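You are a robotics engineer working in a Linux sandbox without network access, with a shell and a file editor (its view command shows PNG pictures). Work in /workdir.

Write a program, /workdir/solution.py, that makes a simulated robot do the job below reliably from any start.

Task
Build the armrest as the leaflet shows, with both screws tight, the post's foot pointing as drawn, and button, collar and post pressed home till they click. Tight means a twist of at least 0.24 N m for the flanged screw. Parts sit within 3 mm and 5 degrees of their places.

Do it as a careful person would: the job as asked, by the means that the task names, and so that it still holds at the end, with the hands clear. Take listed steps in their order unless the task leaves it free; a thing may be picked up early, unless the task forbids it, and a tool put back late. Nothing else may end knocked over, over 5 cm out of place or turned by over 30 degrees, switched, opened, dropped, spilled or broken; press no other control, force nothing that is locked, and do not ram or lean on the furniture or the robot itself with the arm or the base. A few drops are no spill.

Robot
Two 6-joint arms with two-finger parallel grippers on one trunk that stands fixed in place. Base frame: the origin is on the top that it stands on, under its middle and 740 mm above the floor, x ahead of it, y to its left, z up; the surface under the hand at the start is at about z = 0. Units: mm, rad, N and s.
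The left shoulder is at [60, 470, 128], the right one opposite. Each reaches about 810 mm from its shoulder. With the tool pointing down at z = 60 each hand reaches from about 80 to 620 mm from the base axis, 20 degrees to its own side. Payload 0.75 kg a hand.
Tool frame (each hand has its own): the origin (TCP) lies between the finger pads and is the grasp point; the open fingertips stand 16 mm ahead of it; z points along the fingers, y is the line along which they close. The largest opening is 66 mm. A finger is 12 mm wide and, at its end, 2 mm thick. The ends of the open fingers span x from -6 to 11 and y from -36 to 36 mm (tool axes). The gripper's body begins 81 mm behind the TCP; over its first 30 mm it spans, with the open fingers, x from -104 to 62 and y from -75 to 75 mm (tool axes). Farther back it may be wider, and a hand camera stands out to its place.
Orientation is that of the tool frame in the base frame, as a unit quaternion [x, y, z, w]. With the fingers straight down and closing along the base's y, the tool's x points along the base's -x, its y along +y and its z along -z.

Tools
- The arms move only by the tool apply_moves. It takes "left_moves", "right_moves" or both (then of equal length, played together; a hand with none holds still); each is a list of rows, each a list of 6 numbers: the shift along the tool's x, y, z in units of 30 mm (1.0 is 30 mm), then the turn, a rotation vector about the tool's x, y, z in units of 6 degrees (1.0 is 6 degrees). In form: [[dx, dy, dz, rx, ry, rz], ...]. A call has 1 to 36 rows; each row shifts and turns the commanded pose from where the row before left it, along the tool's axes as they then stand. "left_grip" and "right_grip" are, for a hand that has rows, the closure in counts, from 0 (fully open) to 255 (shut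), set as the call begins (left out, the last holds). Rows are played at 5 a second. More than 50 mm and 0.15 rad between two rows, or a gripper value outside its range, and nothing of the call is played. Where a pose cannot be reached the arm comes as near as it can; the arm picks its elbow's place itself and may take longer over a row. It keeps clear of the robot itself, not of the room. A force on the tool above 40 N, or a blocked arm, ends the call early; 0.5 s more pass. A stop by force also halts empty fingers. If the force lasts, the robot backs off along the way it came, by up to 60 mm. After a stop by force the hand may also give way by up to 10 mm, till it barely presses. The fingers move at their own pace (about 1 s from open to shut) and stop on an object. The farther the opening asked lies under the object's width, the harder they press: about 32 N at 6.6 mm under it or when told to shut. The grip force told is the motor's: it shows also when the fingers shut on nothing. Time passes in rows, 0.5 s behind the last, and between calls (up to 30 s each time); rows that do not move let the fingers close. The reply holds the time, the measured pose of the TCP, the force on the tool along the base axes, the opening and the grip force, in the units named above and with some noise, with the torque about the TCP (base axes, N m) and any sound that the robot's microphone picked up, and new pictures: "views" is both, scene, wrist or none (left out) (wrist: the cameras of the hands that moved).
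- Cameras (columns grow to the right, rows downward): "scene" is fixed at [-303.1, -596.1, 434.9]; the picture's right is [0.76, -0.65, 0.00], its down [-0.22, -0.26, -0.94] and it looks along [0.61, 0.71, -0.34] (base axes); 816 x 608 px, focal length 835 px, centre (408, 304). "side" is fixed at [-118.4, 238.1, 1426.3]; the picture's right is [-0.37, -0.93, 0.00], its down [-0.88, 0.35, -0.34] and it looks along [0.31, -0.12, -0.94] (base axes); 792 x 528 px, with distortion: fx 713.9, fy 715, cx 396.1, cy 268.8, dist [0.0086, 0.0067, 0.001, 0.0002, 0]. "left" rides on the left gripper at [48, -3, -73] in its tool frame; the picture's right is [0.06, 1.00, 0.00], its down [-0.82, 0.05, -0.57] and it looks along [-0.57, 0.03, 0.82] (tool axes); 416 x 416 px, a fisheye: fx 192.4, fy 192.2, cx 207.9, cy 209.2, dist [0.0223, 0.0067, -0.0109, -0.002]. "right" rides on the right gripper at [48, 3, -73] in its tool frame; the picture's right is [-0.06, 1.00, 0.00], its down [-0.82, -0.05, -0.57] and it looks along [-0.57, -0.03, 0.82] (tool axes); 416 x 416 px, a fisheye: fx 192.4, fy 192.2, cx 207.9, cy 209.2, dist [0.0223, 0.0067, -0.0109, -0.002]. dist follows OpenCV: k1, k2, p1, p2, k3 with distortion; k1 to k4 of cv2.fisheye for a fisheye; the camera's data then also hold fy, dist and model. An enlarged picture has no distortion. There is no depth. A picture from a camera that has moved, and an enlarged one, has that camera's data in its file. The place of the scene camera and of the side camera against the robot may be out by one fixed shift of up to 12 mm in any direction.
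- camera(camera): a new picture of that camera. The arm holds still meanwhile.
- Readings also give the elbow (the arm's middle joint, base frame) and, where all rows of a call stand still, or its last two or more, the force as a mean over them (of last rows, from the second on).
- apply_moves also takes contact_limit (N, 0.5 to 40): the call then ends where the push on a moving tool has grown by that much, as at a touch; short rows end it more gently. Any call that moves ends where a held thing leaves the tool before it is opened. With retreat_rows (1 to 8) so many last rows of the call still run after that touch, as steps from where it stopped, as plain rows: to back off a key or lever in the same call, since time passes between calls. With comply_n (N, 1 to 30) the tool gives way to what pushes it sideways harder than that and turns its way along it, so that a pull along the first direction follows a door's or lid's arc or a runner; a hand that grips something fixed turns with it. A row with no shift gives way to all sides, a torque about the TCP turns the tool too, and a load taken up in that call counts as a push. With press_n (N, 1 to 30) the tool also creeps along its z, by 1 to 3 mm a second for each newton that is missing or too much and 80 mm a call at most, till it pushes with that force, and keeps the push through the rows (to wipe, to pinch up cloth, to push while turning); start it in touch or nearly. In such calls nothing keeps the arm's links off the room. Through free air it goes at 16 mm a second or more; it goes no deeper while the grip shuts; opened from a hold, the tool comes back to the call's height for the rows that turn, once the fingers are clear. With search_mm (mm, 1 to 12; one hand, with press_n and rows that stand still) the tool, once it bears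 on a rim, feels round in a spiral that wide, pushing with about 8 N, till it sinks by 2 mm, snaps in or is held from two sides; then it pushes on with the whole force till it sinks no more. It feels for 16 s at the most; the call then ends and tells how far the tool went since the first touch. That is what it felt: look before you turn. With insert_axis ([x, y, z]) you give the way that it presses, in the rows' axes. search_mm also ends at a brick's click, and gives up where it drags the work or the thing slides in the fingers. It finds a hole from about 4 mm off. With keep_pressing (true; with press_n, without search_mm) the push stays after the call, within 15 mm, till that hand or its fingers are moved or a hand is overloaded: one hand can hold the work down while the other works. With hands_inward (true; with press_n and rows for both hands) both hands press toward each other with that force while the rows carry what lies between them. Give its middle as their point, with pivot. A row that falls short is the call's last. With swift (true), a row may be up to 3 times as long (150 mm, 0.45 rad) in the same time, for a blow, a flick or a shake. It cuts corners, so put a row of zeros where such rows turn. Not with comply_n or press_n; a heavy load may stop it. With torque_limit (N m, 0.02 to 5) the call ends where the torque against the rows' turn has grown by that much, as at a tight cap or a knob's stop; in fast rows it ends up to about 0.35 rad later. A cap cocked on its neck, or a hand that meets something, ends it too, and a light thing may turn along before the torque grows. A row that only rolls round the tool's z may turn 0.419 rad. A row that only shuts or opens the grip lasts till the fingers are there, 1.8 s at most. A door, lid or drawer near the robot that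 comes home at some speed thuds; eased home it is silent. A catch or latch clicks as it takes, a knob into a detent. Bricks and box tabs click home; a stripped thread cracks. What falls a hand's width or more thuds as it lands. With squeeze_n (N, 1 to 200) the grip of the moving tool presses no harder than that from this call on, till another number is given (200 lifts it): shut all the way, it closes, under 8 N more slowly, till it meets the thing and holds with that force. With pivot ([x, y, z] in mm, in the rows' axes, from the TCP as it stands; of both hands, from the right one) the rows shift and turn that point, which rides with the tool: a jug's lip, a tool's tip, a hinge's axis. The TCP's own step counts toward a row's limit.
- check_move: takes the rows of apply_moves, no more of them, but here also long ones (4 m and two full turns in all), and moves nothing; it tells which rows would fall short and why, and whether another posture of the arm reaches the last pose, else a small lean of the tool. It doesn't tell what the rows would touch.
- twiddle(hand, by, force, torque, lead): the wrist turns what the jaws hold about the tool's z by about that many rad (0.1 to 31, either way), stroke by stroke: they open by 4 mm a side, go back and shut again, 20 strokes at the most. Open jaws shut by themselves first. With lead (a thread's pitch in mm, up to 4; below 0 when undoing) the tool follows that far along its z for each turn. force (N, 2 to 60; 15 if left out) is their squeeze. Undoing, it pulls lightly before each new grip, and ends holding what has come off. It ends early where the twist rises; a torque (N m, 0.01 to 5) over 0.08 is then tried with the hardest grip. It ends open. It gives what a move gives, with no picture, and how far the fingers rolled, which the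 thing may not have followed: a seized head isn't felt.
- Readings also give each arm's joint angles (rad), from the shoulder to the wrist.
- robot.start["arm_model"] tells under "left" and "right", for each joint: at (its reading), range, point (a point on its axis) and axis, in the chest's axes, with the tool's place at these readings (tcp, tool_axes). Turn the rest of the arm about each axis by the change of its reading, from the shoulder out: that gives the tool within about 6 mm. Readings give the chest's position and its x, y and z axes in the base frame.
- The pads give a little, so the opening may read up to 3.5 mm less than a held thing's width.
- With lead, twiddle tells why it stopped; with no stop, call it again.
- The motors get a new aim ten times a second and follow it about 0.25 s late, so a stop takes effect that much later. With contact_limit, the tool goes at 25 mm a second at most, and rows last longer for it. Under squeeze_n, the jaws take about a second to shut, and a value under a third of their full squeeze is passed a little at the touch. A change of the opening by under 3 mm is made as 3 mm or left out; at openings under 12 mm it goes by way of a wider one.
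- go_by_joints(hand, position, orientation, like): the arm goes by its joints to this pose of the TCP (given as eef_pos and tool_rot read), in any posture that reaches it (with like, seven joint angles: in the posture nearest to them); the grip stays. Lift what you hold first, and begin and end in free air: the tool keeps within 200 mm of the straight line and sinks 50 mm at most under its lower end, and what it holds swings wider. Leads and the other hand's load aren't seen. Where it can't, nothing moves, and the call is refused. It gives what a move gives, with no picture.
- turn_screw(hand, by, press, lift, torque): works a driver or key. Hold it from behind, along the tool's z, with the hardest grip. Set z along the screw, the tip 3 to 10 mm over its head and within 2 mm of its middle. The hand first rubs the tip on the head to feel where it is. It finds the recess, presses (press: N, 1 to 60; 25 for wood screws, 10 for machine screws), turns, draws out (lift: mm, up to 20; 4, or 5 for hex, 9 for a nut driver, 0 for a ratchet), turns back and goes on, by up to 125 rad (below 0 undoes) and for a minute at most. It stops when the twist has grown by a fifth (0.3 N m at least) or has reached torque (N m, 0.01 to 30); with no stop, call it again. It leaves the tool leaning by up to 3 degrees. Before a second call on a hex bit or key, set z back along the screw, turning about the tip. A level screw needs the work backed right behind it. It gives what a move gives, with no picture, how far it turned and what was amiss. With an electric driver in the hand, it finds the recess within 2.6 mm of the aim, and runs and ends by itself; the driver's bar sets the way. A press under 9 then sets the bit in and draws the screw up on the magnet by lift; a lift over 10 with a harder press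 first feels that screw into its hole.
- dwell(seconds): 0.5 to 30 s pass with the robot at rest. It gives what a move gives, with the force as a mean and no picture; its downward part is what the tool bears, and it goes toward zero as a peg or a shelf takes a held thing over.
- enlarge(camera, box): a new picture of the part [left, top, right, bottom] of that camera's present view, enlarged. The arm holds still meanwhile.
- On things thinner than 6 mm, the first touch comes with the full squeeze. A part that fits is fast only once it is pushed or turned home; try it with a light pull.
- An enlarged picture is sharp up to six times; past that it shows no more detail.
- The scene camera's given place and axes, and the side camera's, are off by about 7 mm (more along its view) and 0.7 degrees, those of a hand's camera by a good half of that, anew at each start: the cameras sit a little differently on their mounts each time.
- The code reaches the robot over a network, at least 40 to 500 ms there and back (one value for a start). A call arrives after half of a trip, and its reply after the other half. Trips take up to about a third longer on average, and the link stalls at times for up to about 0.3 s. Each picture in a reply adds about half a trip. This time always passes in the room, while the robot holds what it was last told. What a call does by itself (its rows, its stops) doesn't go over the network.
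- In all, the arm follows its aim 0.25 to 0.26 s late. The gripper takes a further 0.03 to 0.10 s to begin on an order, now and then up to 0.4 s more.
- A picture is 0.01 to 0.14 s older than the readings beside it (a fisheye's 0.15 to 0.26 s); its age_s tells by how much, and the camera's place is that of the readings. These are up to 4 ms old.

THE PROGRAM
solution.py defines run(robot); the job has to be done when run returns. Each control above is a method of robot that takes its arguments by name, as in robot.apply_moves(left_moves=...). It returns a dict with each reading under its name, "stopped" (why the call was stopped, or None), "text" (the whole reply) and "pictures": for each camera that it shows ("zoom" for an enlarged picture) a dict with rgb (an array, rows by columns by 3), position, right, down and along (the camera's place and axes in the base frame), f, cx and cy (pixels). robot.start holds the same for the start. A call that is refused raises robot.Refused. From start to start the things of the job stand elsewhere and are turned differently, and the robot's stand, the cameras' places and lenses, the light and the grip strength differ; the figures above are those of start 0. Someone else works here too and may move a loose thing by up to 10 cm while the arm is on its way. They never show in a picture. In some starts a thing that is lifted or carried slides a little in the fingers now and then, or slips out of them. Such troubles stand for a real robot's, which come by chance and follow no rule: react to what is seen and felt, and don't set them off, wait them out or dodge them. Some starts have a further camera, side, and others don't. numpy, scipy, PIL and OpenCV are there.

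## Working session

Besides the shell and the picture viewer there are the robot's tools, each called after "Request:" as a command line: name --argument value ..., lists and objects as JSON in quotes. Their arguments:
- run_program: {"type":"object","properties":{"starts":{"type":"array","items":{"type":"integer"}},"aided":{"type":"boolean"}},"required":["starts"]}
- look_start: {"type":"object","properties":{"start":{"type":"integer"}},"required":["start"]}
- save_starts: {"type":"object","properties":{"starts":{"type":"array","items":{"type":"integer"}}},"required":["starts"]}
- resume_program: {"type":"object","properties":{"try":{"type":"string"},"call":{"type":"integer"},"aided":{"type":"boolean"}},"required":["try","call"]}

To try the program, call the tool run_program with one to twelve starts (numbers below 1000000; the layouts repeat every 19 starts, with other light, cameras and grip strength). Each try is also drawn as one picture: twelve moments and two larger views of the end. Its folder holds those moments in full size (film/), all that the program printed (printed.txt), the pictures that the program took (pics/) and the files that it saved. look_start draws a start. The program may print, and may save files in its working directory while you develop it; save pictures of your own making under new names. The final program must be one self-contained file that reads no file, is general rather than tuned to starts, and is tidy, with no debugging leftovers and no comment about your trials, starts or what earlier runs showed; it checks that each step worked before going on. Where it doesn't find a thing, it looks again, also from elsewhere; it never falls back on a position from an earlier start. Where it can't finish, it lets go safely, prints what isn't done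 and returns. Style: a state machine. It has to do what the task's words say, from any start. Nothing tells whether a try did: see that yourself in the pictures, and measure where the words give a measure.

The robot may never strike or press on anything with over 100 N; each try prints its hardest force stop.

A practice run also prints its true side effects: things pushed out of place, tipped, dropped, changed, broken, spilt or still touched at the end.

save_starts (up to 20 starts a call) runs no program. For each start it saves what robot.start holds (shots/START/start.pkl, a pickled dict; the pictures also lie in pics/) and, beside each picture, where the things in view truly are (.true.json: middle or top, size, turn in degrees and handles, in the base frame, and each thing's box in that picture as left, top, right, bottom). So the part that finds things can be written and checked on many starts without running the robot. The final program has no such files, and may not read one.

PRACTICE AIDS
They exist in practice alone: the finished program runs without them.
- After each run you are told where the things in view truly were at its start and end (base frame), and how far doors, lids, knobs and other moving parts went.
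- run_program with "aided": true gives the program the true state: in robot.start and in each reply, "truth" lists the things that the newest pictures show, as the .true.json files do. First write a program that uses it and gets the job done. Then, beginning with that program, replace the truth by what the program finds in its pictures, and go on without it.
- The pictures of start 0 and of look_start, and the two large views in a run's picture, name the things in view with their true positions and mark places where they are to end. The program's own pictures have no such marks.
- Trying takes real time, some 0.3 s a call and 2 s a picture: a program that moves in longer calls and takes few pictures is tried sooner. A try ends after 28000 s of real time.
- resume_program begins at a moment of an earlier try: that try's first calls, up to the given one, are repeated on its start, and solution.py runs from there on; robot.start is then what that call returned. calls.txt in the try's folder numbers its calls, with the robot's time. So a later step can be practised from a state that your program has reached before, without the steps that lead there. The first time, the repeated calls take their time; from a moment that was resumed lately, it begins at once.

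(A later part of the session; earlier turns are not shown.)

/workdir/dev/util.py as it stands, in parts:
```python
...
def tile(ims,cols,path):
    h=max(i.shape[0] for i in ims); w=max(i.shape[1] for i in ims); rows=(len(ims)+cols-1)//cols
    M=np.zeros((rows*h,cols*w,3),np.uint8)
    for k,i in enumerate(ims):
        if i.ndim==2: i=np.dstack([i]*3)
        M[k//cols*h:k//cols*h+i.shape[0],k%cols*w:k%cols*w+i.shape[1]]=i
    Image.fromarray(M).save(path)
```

```bash
cd /workdir/dev; cat m_hand.py m_cell.py
```

```text
from m_kin import *
from m_shapes import *


# ---------------------------------------------------------------------------
# One arm: where its tool truly is, and moving it there against the joints' friction
# ---------------------------------------------------------------------------
class Trouble(Exception):
    """A step did not work."""


class Calibration:
    """Maps joint readings to the tool's true pose, learnt from sightings of the jig.

    Unknowns: joint offsets, sag of three joints, shift and turn of the base, twist of the tool."""
    PRIOR = np.r_[np.radians([1, 1.5, 1.5, 3, 3, 4]), np.radians([0.4, 0.4, 0.8]), 15, 15, 3, math.radians(1),
                  1.5, 1, 1, np.radians([0.5, 0.5, 1])]
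    UNEXPLAINED = np.diag(np.r_[0.5, 0.5, 0.5, np.radians([0.15, 0.15, 0.15])] ** 2)

    def __init__(self, chain):
        self.chain = chain
        self.x = np.zeros(len(self.PRIOR))
        self.cov = np.diag(self.PRIOR ** 2)
        self.sightings = []
        self.rest = (np.zeros(6), np.zeros(6))      # joints and unexplained twist of the last sighting

    def loads(self, q):
        """Rough weight moments on shoulder, elbow and wrist pitch, each up to about 1."""
        fore = math.sin(q[1] + q[2])
        hand = math.cos(q[1] + q[2]) * math.cos(q[3]) * math.sin(q[4]) + fore * math.cos(q[4])
        pitch = math.cos(q[1] + q[2]) * math.sin(q[4]) + fore * math.cos(q[3]) * math.cos(q[4])
        loads = np.zeros((6, 3))
        loads[1, 0] = 0.55 * math.sin(q[1] + self.chain.crank) + 0.35 * fore + 0.1 * hand
        loads[2, 1] = 0.8 * fore + 0.2 * hand
        loads[4, 2] = pitch
        return loads

    def bend(self, q):
        return self.x[:6] + self.loads(q) @ self.x[6:9]

    def ends(self):
        return pose(self.x[9:12], rot_z(self.x[12])), pose(self.x[13:16], rot(self.x[16:19]))

    def modelled(self, q):
        base, tool = self.ends()
        return base @ self.chain.forward(q + self.bend(q)) @ tool

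    def leftover(self, q):
        return self.rest[1] * math.exp(-np.linalg.norm(q - self.rest[0]) / 0.6)

    def forward(self, q):
        return nudged(self.modelled(q), self.leftover(q))

    def inverse(self, T, near, margin=0.02):
        base, tool = self.ends()
        q = near
        for _ in range(3):
            bent = self.chain.inverse(inv(base) @ nudged(T, -self.leftover(q)) @ inv(tool), near + self.bend(near), -0.12)
            if bent is None:
                return None
            q = bent - self.bend(q)
        limits = self.chain.limits
        return q if np.all((q > limits[:, 0] + margin) & (q < limits[:, 1] - margin)) else None

    def slopes(self, q):
        T, J = self.modelled(q), self.chain.jacobian(q + self.bend(q))
        tool = np.kron(np.eye(2), T[:3, :3])
        return np.c_[J, J @ self.loads(q), np.eye(6)[:, :3], np.r_[cross(EZ, T[:3, 3]), EZ], tool]

    def doubt(self, q):
        """Covariance of the tool's pose."""
        A = self.slopes(q)
        return A @ self.cov @ A.T + 2 * self.UNEXPLAINED

    def learn(self, q, T, cov):
        """Takes in that the tool was seen at T with these readings."""
        self.sightings = [s for s in self.sightings if np.abs(s[0] - q).max() > 0.04][-50:] + [(q.copy(), T, cov)]
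        for _ in range(3):
            H = np.diag(self.PRIOR ** -2.0)
            g = -H @ self.x
            for joints, seen, noise in self.sightings:
                A, r = self.slopes(joints), gap(seen, self.modelled(joints))
                W = np.linalg.inv(noise + self.UNEXPLAINED)
                W = W / max(1, math.sqrt(r @ W @ r) / 4) if len(self.sightings) > 3 else W
                H, g = H + A.T @ W @ A, g + A.T @ W @ r
            self.x = self.x + np.linalg.solve(H, g)
        self.cov = np.linalg.inv(H)
        self.rest = (q.copy(), self.UNEXPLAINED @ np.linalg.solve(self.UNEXPLAINED + cov, gap(T, self.modelled(q))))


class Hand:
    FRICTION = vec(2.5, 18, 12, 4, 7, 5) * 1e-3       # how far an aim leads a sliding joint
    JERK = vec(1.2, 3, 2.5, 2, 2, 2) * 1e-3           # how unevenly a joint breaks loose
    OPEN = 66.0

    def __init__(self, cell, side):
        self.cell, self.side = cell, side
        start = cell.robot.start
        self.chain = Chain(start["arm_model"][side], vec(*start["chest position"]).round())
        self.calibration = Calibration(self.chain)
        self.read(start)
        self.aim = self.q.copy()            # the commanded joint angles
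        self.lead = np.zeros(6)             # aim less reading, friction aside
        self.slack = np.zeros(6)            # where the aim stands within the friction's play
        self.mount = inv(self.chain.forward(self.q)) @ View(start["pictures"][side]).told
        self.told_mount = self.mount.copy()
        self.views = []                     # pictures taken since the last move
        self.held = None                    # the thing in the fingers
        self.hold = None                    # its pose in the tool's frame

    # -- readings ----------------------------------------------------------
    def read(self, reply):
        q = np.array(reply[self.side + "_joint angles"])[Chain.JOINTS] * self.chain.signs
        told = pose(reply[self.side + "_eef_pos"], Rotation.from_quat(reply[self.side + "_tool_rot"]).as_matrix())
        J, weights = self.chain.jacobian(q), vec(0.15, 0.15, 0.15, 1e-3, 1e-3, 1e-3) ** -2
        H = (J.T * weights) @ J + np.eye(6) / 6e-4 ** 2
        self.q = q + np.linalg.solve(H, (J.T * weights) @ gap(told, self.chain.forward(q)))
        self.opening = reply[self.side + "_gripper_width"]
        self.squeeze = reply[self.side + "_gripper_force"]
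        self.force = vec(*reply.get(self.side + "_mean force", reply[self.side + "_force"]))

    @property
    def T(self):
        return self.calibration.forward(self.q)

    def joints_for(self, T, near=None, margin=0.02):
        return self.calibration.inverse(T, self.q if near is None else near, margin)

    # -- moving ------------------------------------------------------------
    def closure(self, opening):
        return int(np.clip(round(255 * (1 - opening / self.OPEN)), 0, 255))

    def send(self, aims, opening=None, free=True, **options):
        """Commands these joint angles, a row each. `free` says that the tool touches nothing."""
        if opening is not None:
            options[self.side + "_grip"] = self.closure(opening)
        before, reply = self.q, None
        self.views = []
        for first in range(0, len(aims), 36):
            rows, T = [], self.chain.forward(self.aim)
            for aim in aims[first:first + 36]:
                step, T = inv(T) @ self.chain.forward(aim), self.chain.forward(aim)
                rows.append(np.r_[step[:3, 3] / 30, np.degrees(rotvec(step[:3, :3])) / 6].tolist())
            reply = self.cell.call("apply_moves", **{self.side + "_moves": rows}, **options)
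            self.aim = aim.copy()
            if reply["stopped"]:
                self.forget_aim()
                return reply
        if free:
            last = aims[-1] - aims[max(0, len(aims) - 4)] if len(aims) > 3 else self.q - before
            sliding = (np.abs(self.q - before) > 1.5e-3) & (np.abs(last) > 1e-3)
            stuck = np.clip(self.aim - self.q - self.lead, -self.FRICTION, self.FRICTION)
            self.slack = np.where(sliding, np.sign(last) * self.FRICTION, stuck)
            self.lead = self.aim - self.q - self.slack
        return reply

    def forget_aim(self):
        """After a stop or a built-in motion the robot aims at where it stands."""
        self.aim, self.slack, self.lead = self.q.copy(), np.zeros(6), np.zeros(6)
        self.views = []

    def glide(self, path, pace=40.0, **options):
        """Runs through joint angles at `pace` mm a row at the most, easing in and out."""
        points = [self.q] + list(path)
        steps = [np.zeros(6)] + [b - a for a, b in zip(points, points[1:])]
        poses = [self.chain.forward(q) for q in points]
        lengths = [0.0]
        for a, b, step in zip(poses, poses[1:], steps[1:]):
            far, turn = apart(a, b)
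            lengths.append(lengths[-1] + max(far / pace, turn / min(7.5, 0.4 * pace), np.abs(step).max() / 0.2, 1e-6))
        count = max(1, math.ceil(lengths[-1] + min(2.0, lengths[-1])))
        speeds = np.minimum(1, 0.36 * np.minimum(np.arange(count) + 1.5, count - np.arange(count)))
        marks = np.cumsum(speeds) / speeds.sum() * lengths[-1]
        aims, slack, last = [], self.slack.copy(), self.q
        for q in np.array([np.interp(marks, lengths, column) for column in np.array(points).T]).T:
            slack = np.clip(slack + 5 * (q - last), -self.FRICTION, self.FRICTION)
            aims.append(q + self.lead + slack)
            last = q
        return self.send(self.bridged(aims), **options)

    def bridged(self, aims):
        """The aims with rows put in where a step would be too long."""
        out, last = [], self.aim
        for aim in aims:
            far, turn = apart(self.chain.forward(last), self.chain.forward(aim))
            count = math.ceil(max(far / 47, turn / 8.2, 1e-6))
            out += [last + (aim - last) * (k + 1) / count for k in range(count)]
            last = aim
        return out

    def line(self, T, start=None):
        """Joint angles along the straight way to a pose, or None."""
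        q = self.q if start is None else start
        origin = self.calibration.forward(q)
        d = gap(T, origin)
        count = math.ceil(max(np.linalg.norm(d[:3]) / 15, np.linalg.norm(d[3:]) / 0.1, 1e-6))
        path = []
        for k in range(count):
            following = self.joints_for(nudged(origin, d * (k + 1) / count), q)
            if following is None or np.abs(following - q).max() > 0.6:
                return None
            q = following
            path.append(q)
        return path

    def move(self, T, pace=12.0, **options):
        path = self.line(T)
        if path is None:
            raise Trouble(f"the {self.side} hand cannot move there in a line")
        return self.glide(path, pace, **options)

    def pause(self, rows=1, **options):
        return self.send([self.aim] * rows, free=False, **options)

    def step_joints(self, change, rows=1, **options):
        """A small change of some joints, with their friction taken up first."""
        moving = np.abs(change) > 1e-5
        reverse = moving & (np.sign(change) * self.slack < 0.9 * self.FRICTION)
        take_up = np.where(reverse, 0.8 * (np.sign(change) * self.FRICTION - self.slack), 0)
        return self.send([self.aim + take_up + change * (k + 1) / rows for k in range(rows)], **options)

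    def settle(self, T, point=(0, 0, 0), allowed=(0.4, 0.4, 1.5, 0.7, 0.7, 0.7), tries=6):
        """Edges toward a pose till a point of the tool is within the allowed mm and degrees."""
        allowed = np.r_[allowed[:3], np.radians(allowed[3:])]
        for attempt in range(tries + 1):
            now = self.T
            error = gap(T @ pose(point), now @ pose(point)) / allowed
            if np.abs(error).max() < 1 or attempt == tries:
                return np.abs(error).max()
            J = self.chain.jacobian(self.q)
            J[:3] += cross(J[3:].T, now[:3, :3] @ point).T
            J /= allowed[:, None]
            best = (np.inf, None)
            for chosen in (np.flatnonzero([n >> j & 1 for j in range(6)]) for n in range(1, 64)):
                A = J[:, chosen]
                change = np.linalg.solve(A.T @ A + np.eye(len(chosen)) * 400, A.T @ error)
                noise = self.JERK[chosen] + 0.12 * np.abs(np.sign(change) * self.FRICTION[chosen] - self.slack[chosen])
                cost = ((error - A @ change) ** 2).sum() + 0.5 * ((A * noise) ** 2).sum()
                if cost < best[0]:
                    best = (cost, chosen, change)
            change = np.zeros(6)
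            change[best[1]] = best[2]
            self.step_joints(change, rows=2 if np.abs(change).max() > 0.01 else 1)

    # -- seeing ------------------------------------------------------------
    def picture(self, point=None, radius=None):
        """A picture of the hand's camera: all that it sees, or a ball round a point."""
        if point is None:
            view = View(self.cell.call("camera", camera=self.side)["pictures"][self.side])
        else:
            wide = self.cell.lens[self.side]
            wide.T = self.T @ self.mount
            far = np.linalg.norm(point - wide.T[:3, 3])
            half = np.clip(wide.f * math.atan2(radius, far), wide.width / 12, wide.width / 3.4)
            middle = np.clip(wide.project(point) + 0.5, half, wide.width - half)
            box = np.r_[middle - half, middle + half].tolist()
            view = View(self.cell.call("enlarge", camera=self.side, box=box)["pictures"]["zoom"])
        self.mask_fingers(view)
        self.views.append(view)
        self.refresh()
        return view

    def refresh(self):
        for view in self.views:
            view.T = self.T @ self.mount

    def mask_fingers(self, view, grow=0.8):
        view.T = self.mount.copy()
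        view.unmasked = view.valid.copy()
        mask = np.zeros_like(view.valid)
        corners = np.r_[FINGER_OUTLINE, FINGER_OUTLINE[:1]]
        outline = np.concatenate([np.linspace(a, b, 8) for a, b in zip(corners, corners[1:])])
        for s in (1, -1):
            pixels = view.project((outline + (0, self.opening / 2, 0)) * (1, s, 1))
            cv2.fillPoly(mask, [np.clip(pixels, -2e4, 2e4).round().astype(np.int32)], 1)
        size = 2 * math.ceil(grow * view.f / 90) + 3
        rays = view.rays(np.stack(np.meshgrid(np.arange(view.width), np.arange(view.height)), -1))
        view.valid[(cv2.dilate(mask, np.ones((size, size), np.uint8)) > 0) | (rays[..., 2] < -0.15 * rays[..., 0])] = 0

    def calibrate_mount(self):
        """Finds where the camera sits from how it sees the open fingertips."""
        view = self.picture(apply(self.T, (0, 0, 10)), 52)
        masked, view.valid, view.T = view.valid, view.unmasked, self.told_mount
        fingers, best = finger_shape(self.opening), Fit(np.eye(4))
        for depth in (-6, -3, 0, 3, 6):
            start = search_shape(view, fingers, pose(depth * self.told_mount[:3, 2]), 45, blur=2.5)[1]
            fit = fit_shape([view], fingers, pose(start[:3, 3]), spread(6, 0.3), reach=(10, 6, 3, 2), centre=np.eye(4))
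            best = max(best, fit, key=lambda f: f.share - 0.2 * f.rms)
        view.valid, view._edge_maps = masked, {}
        if best.share > 0.85:
            self.mount = inv(best.T) @ self.told_mount
        self.views.remove(view)
        return best
from m_hand import *


# ---------------------------------------------------------------------------
# The bench: the jig, the things on it and both hands
# ---------------------------------------------------------------------------
class Cell:
    def __init__(self, robot):
        self.robot = robot
        self.lens = {side: View(robot.start["pictures"][side]) for side in ("left", "right")}
        self.hands = [Hand(self, side) for side in ("left", "right")]
        self.jig_shape = jig_shape()
        self.jig = None
        self.things = []
        self.heard = []

    def call(self, control, **arguments):
        reply = getattr(self.robot, control)(**arguments)
        if "left_eef_pos" in reply:
            for hand in self.hands:
                hand.read(reply)
        return reply

    def where(self, thing):
        for hand in self.hands:
            if hand.held is thing:
                return hand.T @ hand.hold
        return thing.T

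    def screens(self, skip=None, grow=1.0):
        """What may hide an edge."""
        found = [(t.kind.shape, self.where(t), grow) for t in self.things if t is not skip and t.T is not None]
        return found if skip is self.jig_shape else found + [(self.jig_shape, self.jig, -0.6)]

    def sight_jig(self, hand):
        """Corrects the hand's calibration by the jig as its present pictures show it."""
        T, others = hand.T, self.screens(self.jig_shape)
        lever = np.eye(6)
        lever[:3, 3:] = cross(np.eye(3), self.jig[:3, 3] - T[:3, 3]).T
        doubt = lever @ hand.calibration.doubt(hand.q) @ lever.T
        prior = np.linalg.inv(4 * doubt)
        sure = math.degrees(math.sqrt(np.trace(doubt[3:, 3:]))) < 0.9
        views = sorted(hand.views, key=lambda v: v.f)
        start = self.jig
        if not sure:
            start = search_shape(views[0], self.jig_shape, start, 36, others, turns=range(-8, 9, 2))[1]
            fits = []
            for tip in ((0, 0), (2.5, 0), (-2.5, 0), (0, 2.5), (0, -2.5)):
                tipped = nudged(start, np.r_[0, 0, 0, np.radians(tip), 0])
                fits.append(fit_shape(views[:1], self.jig_shape, tipped, prior, others, (5, 4, 3, 2), self.jig))
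            start = max(fits, key=lambda f: f.share - 0.3 * f.rms).T
        else:
            start = fit_shape(views[:1], self.jig_shape, start, prior, others, (3, 2), self.jig).T
        fit = fit_shape(views, self.jig_shape, start, prior, others, (4, 2.5, 2), self.jig)
        if fit.share < 0.55 or fit.count < 80:
            return fit
        information = np.linalg.inv(fit.cov) - prior + spread(100, 30)
        error = np.linalg.solve(information, np.linalg.inv(fit.cov) @ gap(fit.T, self.jig))
        error = np.where(np.abs(error) < 2 * np.abs(gap(fit.T, self.jig)) + 1e-3, error, gap(fit.T, self.jig))
        back = np.linalg.inv(lever)
        hand.calibration.learn(hand.q, self.jig @ inv(nudged(self.jig, error)) @ T, 2 * back @ np.linalg.inv(information) @ back.T)
        hand.refresh()
        return fit
```

```bash
cd /workdir; cat solution.py; cat dev/aid.py dev/basic.py dev/util.py dev/param.py; cat tools_montage.py; cat tmp/ba.py; ls tmp runs runs/007*
```

```text
import sys; sys.path.insert(0,'/workdir/dev')
from aid import *
def run(robot):
    b=Rec(robot); c=Cell(b); t0=time.time()
    p=tr(robot,'arm pad')[0]['centre']; c.jig=pose((p[0],p[1],0))
    L,R=c.hands
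    goq(L,pose((340,380,250),about(EZ,-20)@DOWN))
    rng=np.random.default_rng(0)
    for h,sg in ((R,-1),(L,1)):
        for i,(dx,dy,z,yaw,tilt) in enumerate(((-40,110,200,20,0),(-150,150,190,-30,10),(20,170,180,60,15),(-60,60,130,0,10),(-20,90,110,70,10),(-100,120,120,-40,20),(-120,100,140,110,0),(0,100,100,40,0))):
            T=pose(apply(c.jig,(dx,sg*dy,z))); hd=heading(T[:3,3]-h.chain.shoulder)
            T[:3,:3]=about(about(EZ,hd)@EY,-tilt)@about(EZ,-sg*yaw)@DOWN
            if h.joints_for(T) is None: print('skip'); continue
            goq(h,T); h.pause()
            e0=gap(h.T,T)*DEG
            if i<2:
                f=h.calibrate_mount(); print('mount',f.share,f.rms,gap(f.T,np.eye(4))*DEG)
            h.picture(); h.picture(apply(c.jig,(-30,sg*30,10)),150)
            T0=h.T; t=time.process_time(); f=c.sight_jig(h)
            print(h.side,i,'arrive',e0,'share %.2f %d %.2f'%(f.share,f.count,f.rms),'innov',gap(h.T,T0)*DEG,'rest',h.calibration.rest[1]*DEG,'cpu %.1f'%(time.process_time()-t))
            if i>=3:
                n=len(b.log); T=shifted(h.T,rng.uniform(-3,3,3)); out=[]
                for k in range(8):
                    e=h.settle(T,tries=1); out.append(gap(h.T,T)[:3].round(1).tolist())
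                    if e<1: break
                print('    settle',out)
        x=h.calibration.x; print('x',np.degrees(x[:9]),x[9:12],np.degrees(x[12]),x[13:16],np.degrees(x[16:]))
        goq(h,pose((320,sg*400,250),about(EZ,-sg*20)@DOWN))
    print('real',time.time()-t0)
    b.save()
from m_cell import *
from basic import Rec
np.set_printoptions(linewidth=200,suppress=True,precision=2)
DEG=vec(1,1,1,57.3,57.3,57.3)
def tr(robot,name): return [t for t in robot.start['truth'] if t['name']==name]
def goq(h,T,pace=40,**k):
    q=h.joints_for(T); assert q is not None,T
    return h.glide([h.q+(q-h.q)*(i+1)/12 for i in range(12)],pace,**k)
import pickle, numpy as np
from scipy.spatial.transform import Rotation as Rot
DOWN=np.diag([-1.,1.,-1.])
def Rz(a): return Rot.from_rotvec([0,0,np.radians(a)]).as_matrix()
def Ry(a): return Rot.from_rotvec([0,np.radians(a),0]).as_matrix()
def Rx(a): return Rot.from_rotvec([np.radians(a),0,0]).as_matrix()
class Rec:
    def __init__(s,robot):
        s.r=robot; s.log=[('start',{},robot.start)]; s.last=robot.start; s.Refused=robot.Refused; s.start=robot.start
    def __getattr__(s,n):
        def f(**k):
            r=getattr(s.r,n)(**k); s.log.append((n,k,r))
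            if 'left_eef_pos' in r: s.last=r
            return r
        return f
    def save(s): pickle.dump(s.log,open('log.pkl','wb'))
    def pose(s,h): return np.array(s.last[h+'_eef_pos']),Rot.from_quat(s.last[h+'_tool_rot']).as_matrix()
    def rows(s,h,p,R,step=25,ang=0.1):
        p0,R0=s.pose(h); d=np.array(p)-p0; rv=Rot.from_matrix(R0.T@R).as_rotvec()
        n=int(max(1,np.ceil(np.linalg.norm(d)/step),np.ceil(np.linalg.norm(rv)/ang)))
        out=[]
        for i in range(n):
            Ri=R0@Rot.from_rotvec(rv*i/n).as_matrix()
            out.append(list(Ri.T@d/n/30)+list(np.degrees(rv/n)/6))
        return out
    def go(s,h,p,R,it=2,v=True,**k):
        for i in range(it):
            rows=s.rows(h,p,R)
            for j in range(0,len(rows),36): r=s.apply_moves(**{h+'_moves':rows[j:j+36]},**k)
            p1,R1=s.pose(h)
            if v: print(h,'err',np.round(p1-p,1),np.round(np.degrees(Rot.from_matrix(R1@R.T).as_rotvec()),1),'F',r[h+'_force'],r['stopped'])
        return r
def project(c,P):
    P=np.atleast_2d(np.asarray(P,float)); M=np.array([c['right'],c['down'],c['along']])
    X=(P-np.array(c['position']))@M.T
    if c.get('model')=='fisheye':
        r=np.hypot(X[:,0],X[:,1])+1e-12; th=np.arctan2(r,X[:,2]); k=c['dist']
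        d=th*(1+k[0]*th**2+k[1]*th**4+k[2]*th**6+k[3]*th**8)
        return np.c_[c['f']*d*X[:,0]/r+c['cx'],c['fy']*d*X[:,1]/r+c['cy']]
    return np.c_[c['f']*X[:,0]/X[:,2]+c['cx'],c.get('fy',c['f'])*X[:,1]/X[:,2]+c['cy']]
def zoom_on(b,cam,c,p,rad):
    u=project(c,p)[0]; d=np.linalg.norm(np.array(p)-np.array(c['position'])); H,W=c['rgb'].shape[:2]
    hw=max(rad/d*c['f'],W/12); hh=hw*H/W
    u=[np.clip(u[0],hw,W-hw),np.clip(u[1],hh,H-hh)]
    return b.enlarge(camera=cam,box=[float(u[0]-hw),float(u[1]-hh),float(u[0]+hw),float(u[1]+hh)])
import sys, pickle, json, glob
sys.path.insert(0,'/workdir/dev')
from m_vision import *
from PIL import Image, ImageDraw
def loadlog(run):
    return pickle.load(open(glob.glob(f'/workdir/runs/{run}*/log.pkl')[0],'rb'))
def loadpic(png):
    d=json.load(open(png[:-4]+'.json')); d['rgb']=np.array(Image.open(png).convert('RGB')); return d
def ortho(views,x0,x1,y0,y1,z,s=3,grid=10):
    xs=np.arange(x1,x0,-1/s); ys=np.arange(y1,y0,-1/s)
    P=np.stack(list(np.meshgrid(xs,ys,indexing='ij'))+[np.full((len(xs),len(ys)),float(z))],-1)
    out=np.zeros(P.shape[:2]+(3,),np.uint8)
    for v in views:
        u=v.project(P); m=v.shows(u); out[m]=sample(v.rgb,u)[m]
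    if grid:
        for x in range(int(np.ceil(x0/grid))*grid,int(x1),grid):
            r=int(round((x1-x)*s)); out[r:r+1,::3]=(255,0,0) if x%50==0 else (0,0,0)
            if x%20==0: cv2.putText(out,str(x),(0,r),0,0.35,(255,255,0))
        for y in range(int(np.ceil(y0/grid))*grid,int(y1),grid):
            r=int(round((y1-y)*s)); out[::3,r:r+1]=(255,0,0) if y%50==0 else (0,0,0)
            if y%20==0: cv2.putText(out,str(y),(r-8,10),0,0.35,(255,255,0))
    return out
def overlay(v,items,others=(),k=1,col=(0,255,0)):
    im=cv2.resize(v.rgb,None,fx=k,fy=k,interpolation=cv2.INTER_CUBIC)
    for sh,T in items:
        P=seen_edges(v,sh,T,[(s,t,-0.4) for s,t in items if s is not sh or t is not T]+list(others))[0]
        for u in v.project(apply(T,P)):
            cv2.circle(im,(int(round(((u[0]+.5)*k-.5)*16)),int(round(((u[1]+.5)*k-.5)*16))),10,col,-1,cv2.LINE_AA,4)
    return im
def tile(ims,cols,path):
    h=max(i.shape[0] for i in ims); w=max(i.shape[1] for i in ims); rows=(len(ims)+cols-1)//cols
    M=np.zeros((rows*h,cols*w,3),np.uint8)
    for k,i in enumerate(ims):
        if i.ndim==2: i=np.dstack([i]*3)
        M[k//cols*h:k//cols*h+i.shape[0],k%cols*w:k%cols*w+i.shape[1]]=i
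    Image.fromarray(M).save(path)
from util import *
D=dict(cx=65,cy=145,cz=12,sx=57,sy=137,sr=3.5,sz=12.5, bx0=43,bx1=55,by=70,bl=15,bz=27, ey0=121,ey1=133,el=25,
 stud=85,stud_r=6.5,stud_top_r=5,stud_hole=3,stud_z=50,stud_ch=1.5,pad_z=36,
 rx=-125,ry=-30,ra=20,rb=75,rz=12,rsx=12,rsy=67,rta=12,rtb=62,rtz=18,rh=45,rh1=3.3,rh2=6,
 hx=70,hy=-210,ha=30,hb=40,hz=12,hsx=22,hsy=32,hta=20,htb=30,htz=52,hia=11,hib=21,
 pa=102,pb=24,pt=2,ph=85,pr=7.3,
 sa=100,sb=21,st=8,sh=85,shr=7.3,ta=25,tb=15,tz=100,tia=21,tib=11,tin=0.6,boss=50,boss_r=10,boss_z=22,boss_i=6.5,
 ca=29,cb=19,ch=17,cia=22,cib=12,cja=20.5,cjb=10.5,cjz=15.5,cin=1,
 but_r=13.5,but_h=22,but_ch=1.5,but_tr=12,
 fl_r=10,fl_z0=11,fl_z1=12.5,hd_r=5.3,hd_z=16,hd_tr=4.2,hd_top=17,sh_r=3,
 )
def fixtures(d):
    s=Shape(3)
    s.block(0,0,0,d['cz'],d['cx'],d['cy'],trim=2)
    for a in (1,-1):
        for b in (1,-1):
            s.ring(a*d['sx'],b*d['sy'],d['sz'],d['sr'])
            s.block(a*(d['bx0']+d['bx1'])/2,b*d['by'],d['cz'],d['bz'],(d['bx1']-d['bx0'])/2,d['bl'],trim=2)
            s.ring(d['rx']+a*d['rsx'],d['ry']+b*d['rsy'],d['rz']+d['sz']-d['cz'],d['sr'])
            s.ring(d['hx']+a*d['hsx'],d['hy']+b*d['hsy'],d['hz']+d['sz']-d['cz'],d['sr'])
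        s.block(0,a*(d['ey0']+d['ey1'])/2,d['cz'],d['bz'],d['el'],(d['ey1']-d['ey0'])/2,trim=2)
        s.drum(0,a*d['stud'],d['pad_z'],d['stud_z']-d['stud_ch'],d['stud_r'])
        s.ring(0,a*d['stud'],d['stud_z']-d['stud_ch'],d['stud_r'],lean=1)
        s.ring(0,a*d['stud'],d['pad_z'],d['stud_r'],up=-1)
        s.ring(0,a*d['stud'],d['stud_z'],d['stud_hole'],out=-1)
    s.solid(0,0,12,d['pad_z'],42,119)
    s.block(d['rx'],d['ry'],0,d['rz'],d['ra'],d['rb'],trim=2)
    s.block(d['rx'],d['ry'],d['rz'],d['rtz'],d['rta'],d['rtb'],trim=2)
    for k,r in ((1,'rh1'),(0,'rh1'),(-1,'rh2')): s.ring(d['rx'],d['ry']+k*d['rh'],d['rtz'],d[r],out=-1)
    s.block(d['hx'],d['hy'],0,d['hz'],d['ha'],d['hb'],trim=2)
    s.block(d['hx'],d['hy'],d['hz'],d['htz'],d['hta'],d['htb'],trim=3,inset=0.8)
    s.rectangle(d['hx'],d['hy'],d['htz'],d['hia'],d['hib'],out=-1)
    return s
def plate(d):
    s=Shape(3); s.block(0,0,-d['pt'],0,d['pa'],d['pb'])
    for a in (1,-1): s.ring(a*d['ph'],0,0,d['pr'],out=-1)
    return s
def sleeve(d):
    s=Shape(2); s.block(0,0,0,d['st'],d['sa'],d['sb'],trim=1)
    for a in (1,-1): s.ring(a*d['sh'],0,d['st'],d['shr'],out=-1)
    s.block(0,0,d['st'],d['tz'],d['ta'],d['tb'],trim=2,inset=d['tin'])
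    s.rectangle(0,0,d['tz'],d['tia'],d['tib'],out=-1)
    s.drum(d['boss'],0,d['st'],d['boss_z'],d['boss_r']); s.ring(d['boss'],0,d['boss_z'],d['boss_r']); s.ring(d['boss'],0,d['boss_z'],d['boss_i'],out=-1)
    s.ring(d['boss'],0,d['st'],d['boss_r'],up=-1)
    return s
def collar(d):
    s=Shape(1.5); s.block(0,0,0,d['ch'],d['ca'],d['cb'],trim=3,inset=d['cin'])
    s.boxes=[]; s.solid(0,0,0,d['cjz']-1,d['ca'],d['cb'])
    s.rectangle(0,0,d['ch'],d['cia'],d['cib'],out=-1); s.rectangle(0,0,d['cjz'],d['cja'],d['cjb'],out=-1)
    return s
def button(d):
    s=Shape(1.5); z=d['but_h']-d['but_ch']; s.drum(0,0,0,z,d['but_r']); s.ring(0,0,0,d['but_r'],up=-1); s.ring(0,0,z,d['but_r'],lean=1); s.ring(0,0,d['but_h'],d['but_tr'])
    return s
def screw(d):
    s=Shape(1); s.drum(0,0,0,d['fl_z0'],d['sh_r']); s.ring(0,0,0,d['sh_r'],up=-1)
    s.drum(0,0,d['fl_z0'],d['fl_z1'],d['fl_r'],0); s.ring(0,0,d['fl_z0'],d['fl_r'],up=-1); s.ring(0,0,d['fl_z1'],d['fl_r'])
    s.drum(0,0,d['fl_z1'],d['hd_z'],d['hd_r']); s.ring(0,0,d['fl_z1'],d['hd_r'],up=-1); s.ring(0,0,d['hd_z'],d['hd_r'],lean=1)
    return s
MAKE={'backing plate':plate,'arm sleeve':sleeve,'guide collar':collar,'height button':button,'flanged screw':screw}
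def truth_items(truth,d):
    out=[]
    for t in truth:
        c=t['centre']
        if t['name']=='arm pad': out.append(('fix',fixtures,pose((c[0],c[1],0))))
        elif t['name'] in MAKE and t['tilt']==0:
            z=t['foot_top_z'][1] if t['name']=='backing plate' else t['foot_top_z'][0]
            out.append((t['name'],MAKE[t['name']],pose((c[0],c[1],z),about(EZ,t['yaw']))))
    return out
def locate(views,shape,T,prior,reach,others=()):
    f=fit_shape(views,shape,T,prior,others,reach)
    C=T@inv(f.T)
    for v in views: v.T=C@v.T
    return f
import sys
from PIL import Image, ImageDraw
def montage(files, out, cols, scale=1.0, labels=None):
    ims=[Image.open(f).convert('RGB') for f in files]
    ims=[i.resize((int(i.width*scale),int(i.height*scale)),Image.LANCZOS) for i in ims]
    w=max(i.width for i in ims); h=max(i.height for i in ims)
    rows=(len(ims)+cols-1)//cols
    M=Image.new('RGB',(w*cols,h*rows))
    d=ImageDraw.Draw(M)
    for k,i in enumerate(ims):
        M.paste(i,((k%cols)*w,(k//cols)*h))
        d.text(((k%cols)*w+3,(k//cols)*h+3),labels[k] if labels else files[k][-28:],fill=(255,255,0))
    M.save(out)
if __name__=='__main__':
    montage(sys.argv[4:],sys.argv[1],int(sys.argv[2]),float(sys.argv[3]))
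import sys; sys.path.insert(0,'/workdir/dev')
from param import *
def bundle(G,d,keys,reaches=(8,6,4,3,2,2,2),free_tilt=False):
    # G: list of (views, items[(name,maker,T)]) ; items shared by identity of list
    for reach in reaches:
        shapes={}; 
        for V,items in G:
            for n,m,T in items:
                if m not in shapes:
                    s=m(d); ders={}
                    for k in keys:
                        for eps in (1e-3,-1e-3):
                            s2=m({**d,k:d[k]+eps})
                            if s2.rows.shape==s.rows.shape: break
                        if s2.rows.shape==s.rows.shape and (np.abs(s2.rows-s.rows).max()>1e-7 or s2.limbs!=s.limbs): ders[k]=(s2,eps)
                    shapes[m]=(s,ders)
        idx={}; n=len(keys)
        for V,items in G:
            idx[id(V)]=n; n+=6
            for it in items:
                if id(it) not in idx: idx[id(it)]=n; n+=6
        H=np.zeros((n,n)); g=np.zeros(n); H[np.arange(len(keys)),np.arange(len(keys))]=0.3
        done=set(); tot=[]
        for V,items in G:
            c=idx[id(V)]; H[c:c+6,c:c+6]+=spread(20,3)
            for it in items:
                name,m,T=it; s,ders=shapes[m]; o=idx[id(it)]
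                if o not in done:
                    done.add(o); H[o:o+6,o:o+6]+=spread(1e-3,1e-3) if name in('fix','backing plate') else spread(3,3) if name=='post' else spread(vec(1,1,1e-3),vec(1e-3,1e-3,1))
                for v in V:
                    eye=apply(inv(T),v.T[:3,3]); P,t,ow,w=s.edges(eye)
                    keep=v.shows(v.project(apply(T,P)),3)
                    if keep.sum()<5: continue
                    keep&=~s.hides(eye,P+0.5*ow)
                    for it2 in items:
                        if it2 is not it: keep&=~shapes[it2[1]][0].hides(apply(inv(it2[2]),v.T[:3,3]),apply(inv(it2[2])@T,P),0.5)
                    if keep.sum()<5: continue
                    W=apply(T,P[keep]); u,nn=edge_normals(v,W,t[keep]@T[:3,:3].T,ow[keep]@T[:3,:3].T)
                    off,st=edge_steps(v,u,nn,reach); tr=st/(st+8)
                    b=np.argmax(tr*np.exp(-.5*(off/reach)**2),1)[:,None]; r=np.take_along_axis(off,b,1)[:,0]; tr=np.take_along_axis(tr,b,1)[:,0]
                    ww=tr*np.clip(1-(r/reach)**2,0,1)**2; r=np.where(ww>0,r,0); tot.append(np.abs(r[ww>0]))
                    J=np.zeros((len(W),n))
                    Jo=np.einsum('ni,nij->nj',nn,pixel_jacobian(v,W,T[:3,3])); J[:,o:o+6]=Jo
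                    J[:,c:c+6]=-np.einsum('ni,nij->nj',nn,pixel_jacobian(v,W,v.T[:3,3]))
                    for k,(s2,eps) in ders.items():
                        P2=s2.edges(eye)[0]
                        if P2.shape==P.shape: J[:,keys.index(k)]=(((P2-P)[keep]/eps)@T[:3,:3].T*Jo[:,:3]).sum(1)
                    H+=(J.T*ww)@J; g+=(J.T*ww)@r
        x=np.linalg.solve(H,g)
        for i,k in enumerate(keys): d[k]+=x[i]
        done=set()
        for V,items in G:
            c=idx[id(V)]
            for v in V: v.T=nudged(v.T,x[c:c+6])
            for it in items:
                o=idx[id(it)]
                if o not in done: done.add(o); it[2]=nudged(it[2],x[o:o+6])
        print('reach',reach,'med',np.median(np.concatenate(tot)).round(3),len(np.concatenate(tot)))
    return d
if __name__=='__main__':
    G=[]
    for run in ('004_start0','004_start14'):
        L=loadlog(run); items=[list(i) for i in truth_items(L[0][2]['truth'],D)]; F=items[[i[0] for i in items].index('fix')][2]
        groups={}
        for n,k,r in L:
            if n=='enlarge': groups.setdefault(k['camera'],[]).append(View(r['pictures']['zoom']))
            if n=='camera': groups.setdefault(k['camera'],[]).append(View(r['pictures'][k['camera']]))
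        for cam,V in groups.items():
            sc,T=search_shape(V[0],fixtures(D),F,30,turns=(-1,0,1)); V[0].T=F@inv(T)@V[0].T
            f=locate(V[:1],fixtures(D),F,spread(12,0.7),(4,3,2))
            for v in V[1:]: v.T=V[0].T.copy()
            f=locate(V[1:],fixtures(D),F,spread(5,0.7),(10,8,6,3))
            print(run,cam,sc,f.share,f.count,f.rms,np.round(gap(V[1].T,V[1].told)*[1,1,1,57,57,57],2))
            G.append((V[1:],items))
    d=dict(D); keys=[k for k in d if k not in('pa','pb')]
    bundle(G,d,keys,(10,10,8,8,6,4,3,2,2))
    print({k:round(float(v),2) for k,v in d.items()}); json.dump(d,open('tmp/d.json','w'))
    V,items=G[0]
    tile([overlay(V[i],[(m(d),T) for n,m,T in items]) for i in (0,3,5,10)],2,'tmp/m1.png')
runs:
002_start7
003_start7
004_start0
004_start14
005_start14
005_start9
006_start5
007_start14
007_start9

runs/007_start14:
calls.txt
film
film.png
log.pkl
pics
printed.txt
solution.py

runs/007_start9:
calls.txt
film
film.png
log.pkl
pics
printed.txt
solution.py

tmp:
G.pkl
ba.py
d.json
fing.pkl
kin.pkl
m1.png
m2.png
t.py
t2.py
t3.py
t4.py
t5.py
t6.py
```

View /workdir/start0/pics/000_scene.png

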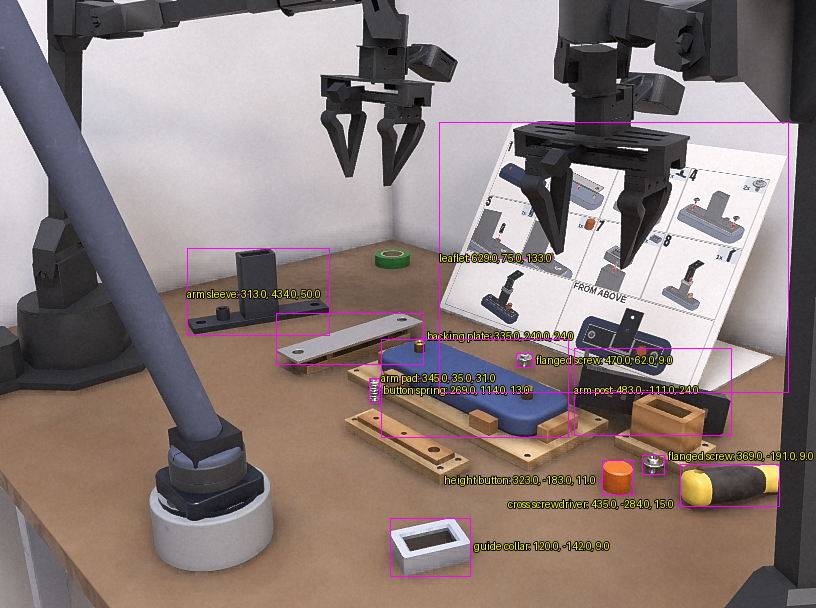

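```bash
cd /workdir; ls shots/0 shots/0/pics; python3 -c "
import json,glob
from PIL import Image
ims=[]
for s in range(19):
    f=glob.glob(f'shots/{s}/pics/*scene.png')[0]
    t=json.load(open(f[:-4]+'.true.json'))
    if s==0: print(type(t), t if len(str(t))<3000 else str(t)[:3000])
"

```

```text
shots/0:
pics
start.pkl

shots/0/pics:
000_left.json
000_left.png
000_left.true.json
000_right.json
000_right.png
000_right.true.json
000_scene.json
000_scene.png
000_scene.true.json
000_side.json
000_side.png
000_side.true.json
<class 'dict'> {'time_s': 0.0, 'things': [{'name': 'backing plate', 'centre': [335.0, 240.0, 24.0], 'size': [204.0, 48.0, 4.0], 'yaw': 0.0, 'tilt': 0, 'foot_top_z': [22.0, 26.0], 'box': [276, 313, 423, 364]}, {'name': 'arm sleeve', 'centre': [313.0, 434.0, 50.0], 'size': [200.0, 42.0, 100.0], 'yaw': 164.0, 'tilt': 0, 'foot_top_z': [0.0, 100.0], 'box': [187, 248, 329, 335]}, {'name': 'button spring', 'centre': [269.0, 114.0, 13.0], 'size': [11.0, 11.0, 26.0], 'yaw': -168.0, 'tilt': 0, 'foot_top_z': [0.0, 26.0], 'box': [369, 378, 379, 402]}, {'name': 'flanged screw', 'centre': [470.0, 62.0, 9.0], 'size': [20.0, 20.0, 17.0], 'yaw': 33.0, 'tilt': 0, 'foot_top_z': [0.0, 17.0], 'box': [516, 353, 532, 367]}, {'name': 'flanged screw', 'centre': [369.0, -191.0, 9.0], 'size': [20.0, 20.0, 17.0], 'yaw': -156.0, 'tilt': 0, 'foot_top_z': [0.0, 17.0], 'box': [642, 455, 664, 474]}, {'name': 'height button', 'centre': [323.0, -183.0, 11.0], 'size': [27.0, 27.0, 22.0], 'yaw': -7.0, 'tilt': 0, 'foot_top_z': [0.0, 22.0], 'box': [602, 460, 633, 495]}, {'name': 'guide collar', 'centre': [120.0, -142.0, 9.0], 'size': [58.0, 38.0, 17.0], 'yaw': 159.0, 'tilt': 0, 'foot_top_z': [0.0, 17.0], 'box': [390, 518, 470, 576]}, {'name': 'arm post', 'centre': [483.0, -111.0, 24.0],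 'size': [48.0, 97.0, 155.0], 'yaw': 1.0, 'tilt': 83, 'foot_top_z': [-19.0, 66.0], 'box': [574, 348, 731, 435]}, {'name': 'arm pad', 'centre': [345.0, 35.0, 31.0], 'size': [240.0, 85.0, 38.0], 'yaw': -90.0, 'tilt': 0, 'foot_top_z': [12.0, 50.0], 'box': [381, 339, 568, 437]}, {'name': 'cross screwdriver', 'centre': [435.0, -284.0, 15.0], 'size': [204.0, 34.0, 31.0], 'yaw': -24.0, 'tilt': 0, 'foot_top_z': [0.0, 31.0], 'handles': [[383.0, -261.0, 15.0]], 'box': [680, 464, 779, 506]}, {'name': 'leaflet', 'centre': [629.0, 75.0, 133.0], 'size': [420.0, 193.0, 265.0], 'yaw': -90.0, 'tilt': 0, 'foot_top_z': [0.0, 265.0], 'box': [439, 122, 788, 392]}]}
```

```bash
cd /workdir; cat > tmp/t7.py <<'E'
import sys; sys.path.insert(0,'/workdir/dev')
from util import *
ims=[]
for s in range(19):
    f=f'shots/{s}/pics/000_scene.png'
    t=json.load(open(f[:-4]+'.true.json'))['things']
    b=[x for x in t if x['name']=='leaflet'][0]['box']
    im=Image.open(f).convert('RGB').crop((b[0],b[1]+(b[3]-b[1])//2-10,b[2],b[3]+10)).resize((420,190),Image.LANCZOS)
    ims.append(np.array(im))
tile(ims,4,'tmp/m1.png')
E
python3 tmp/t7.py
```

```text
(no output)
```

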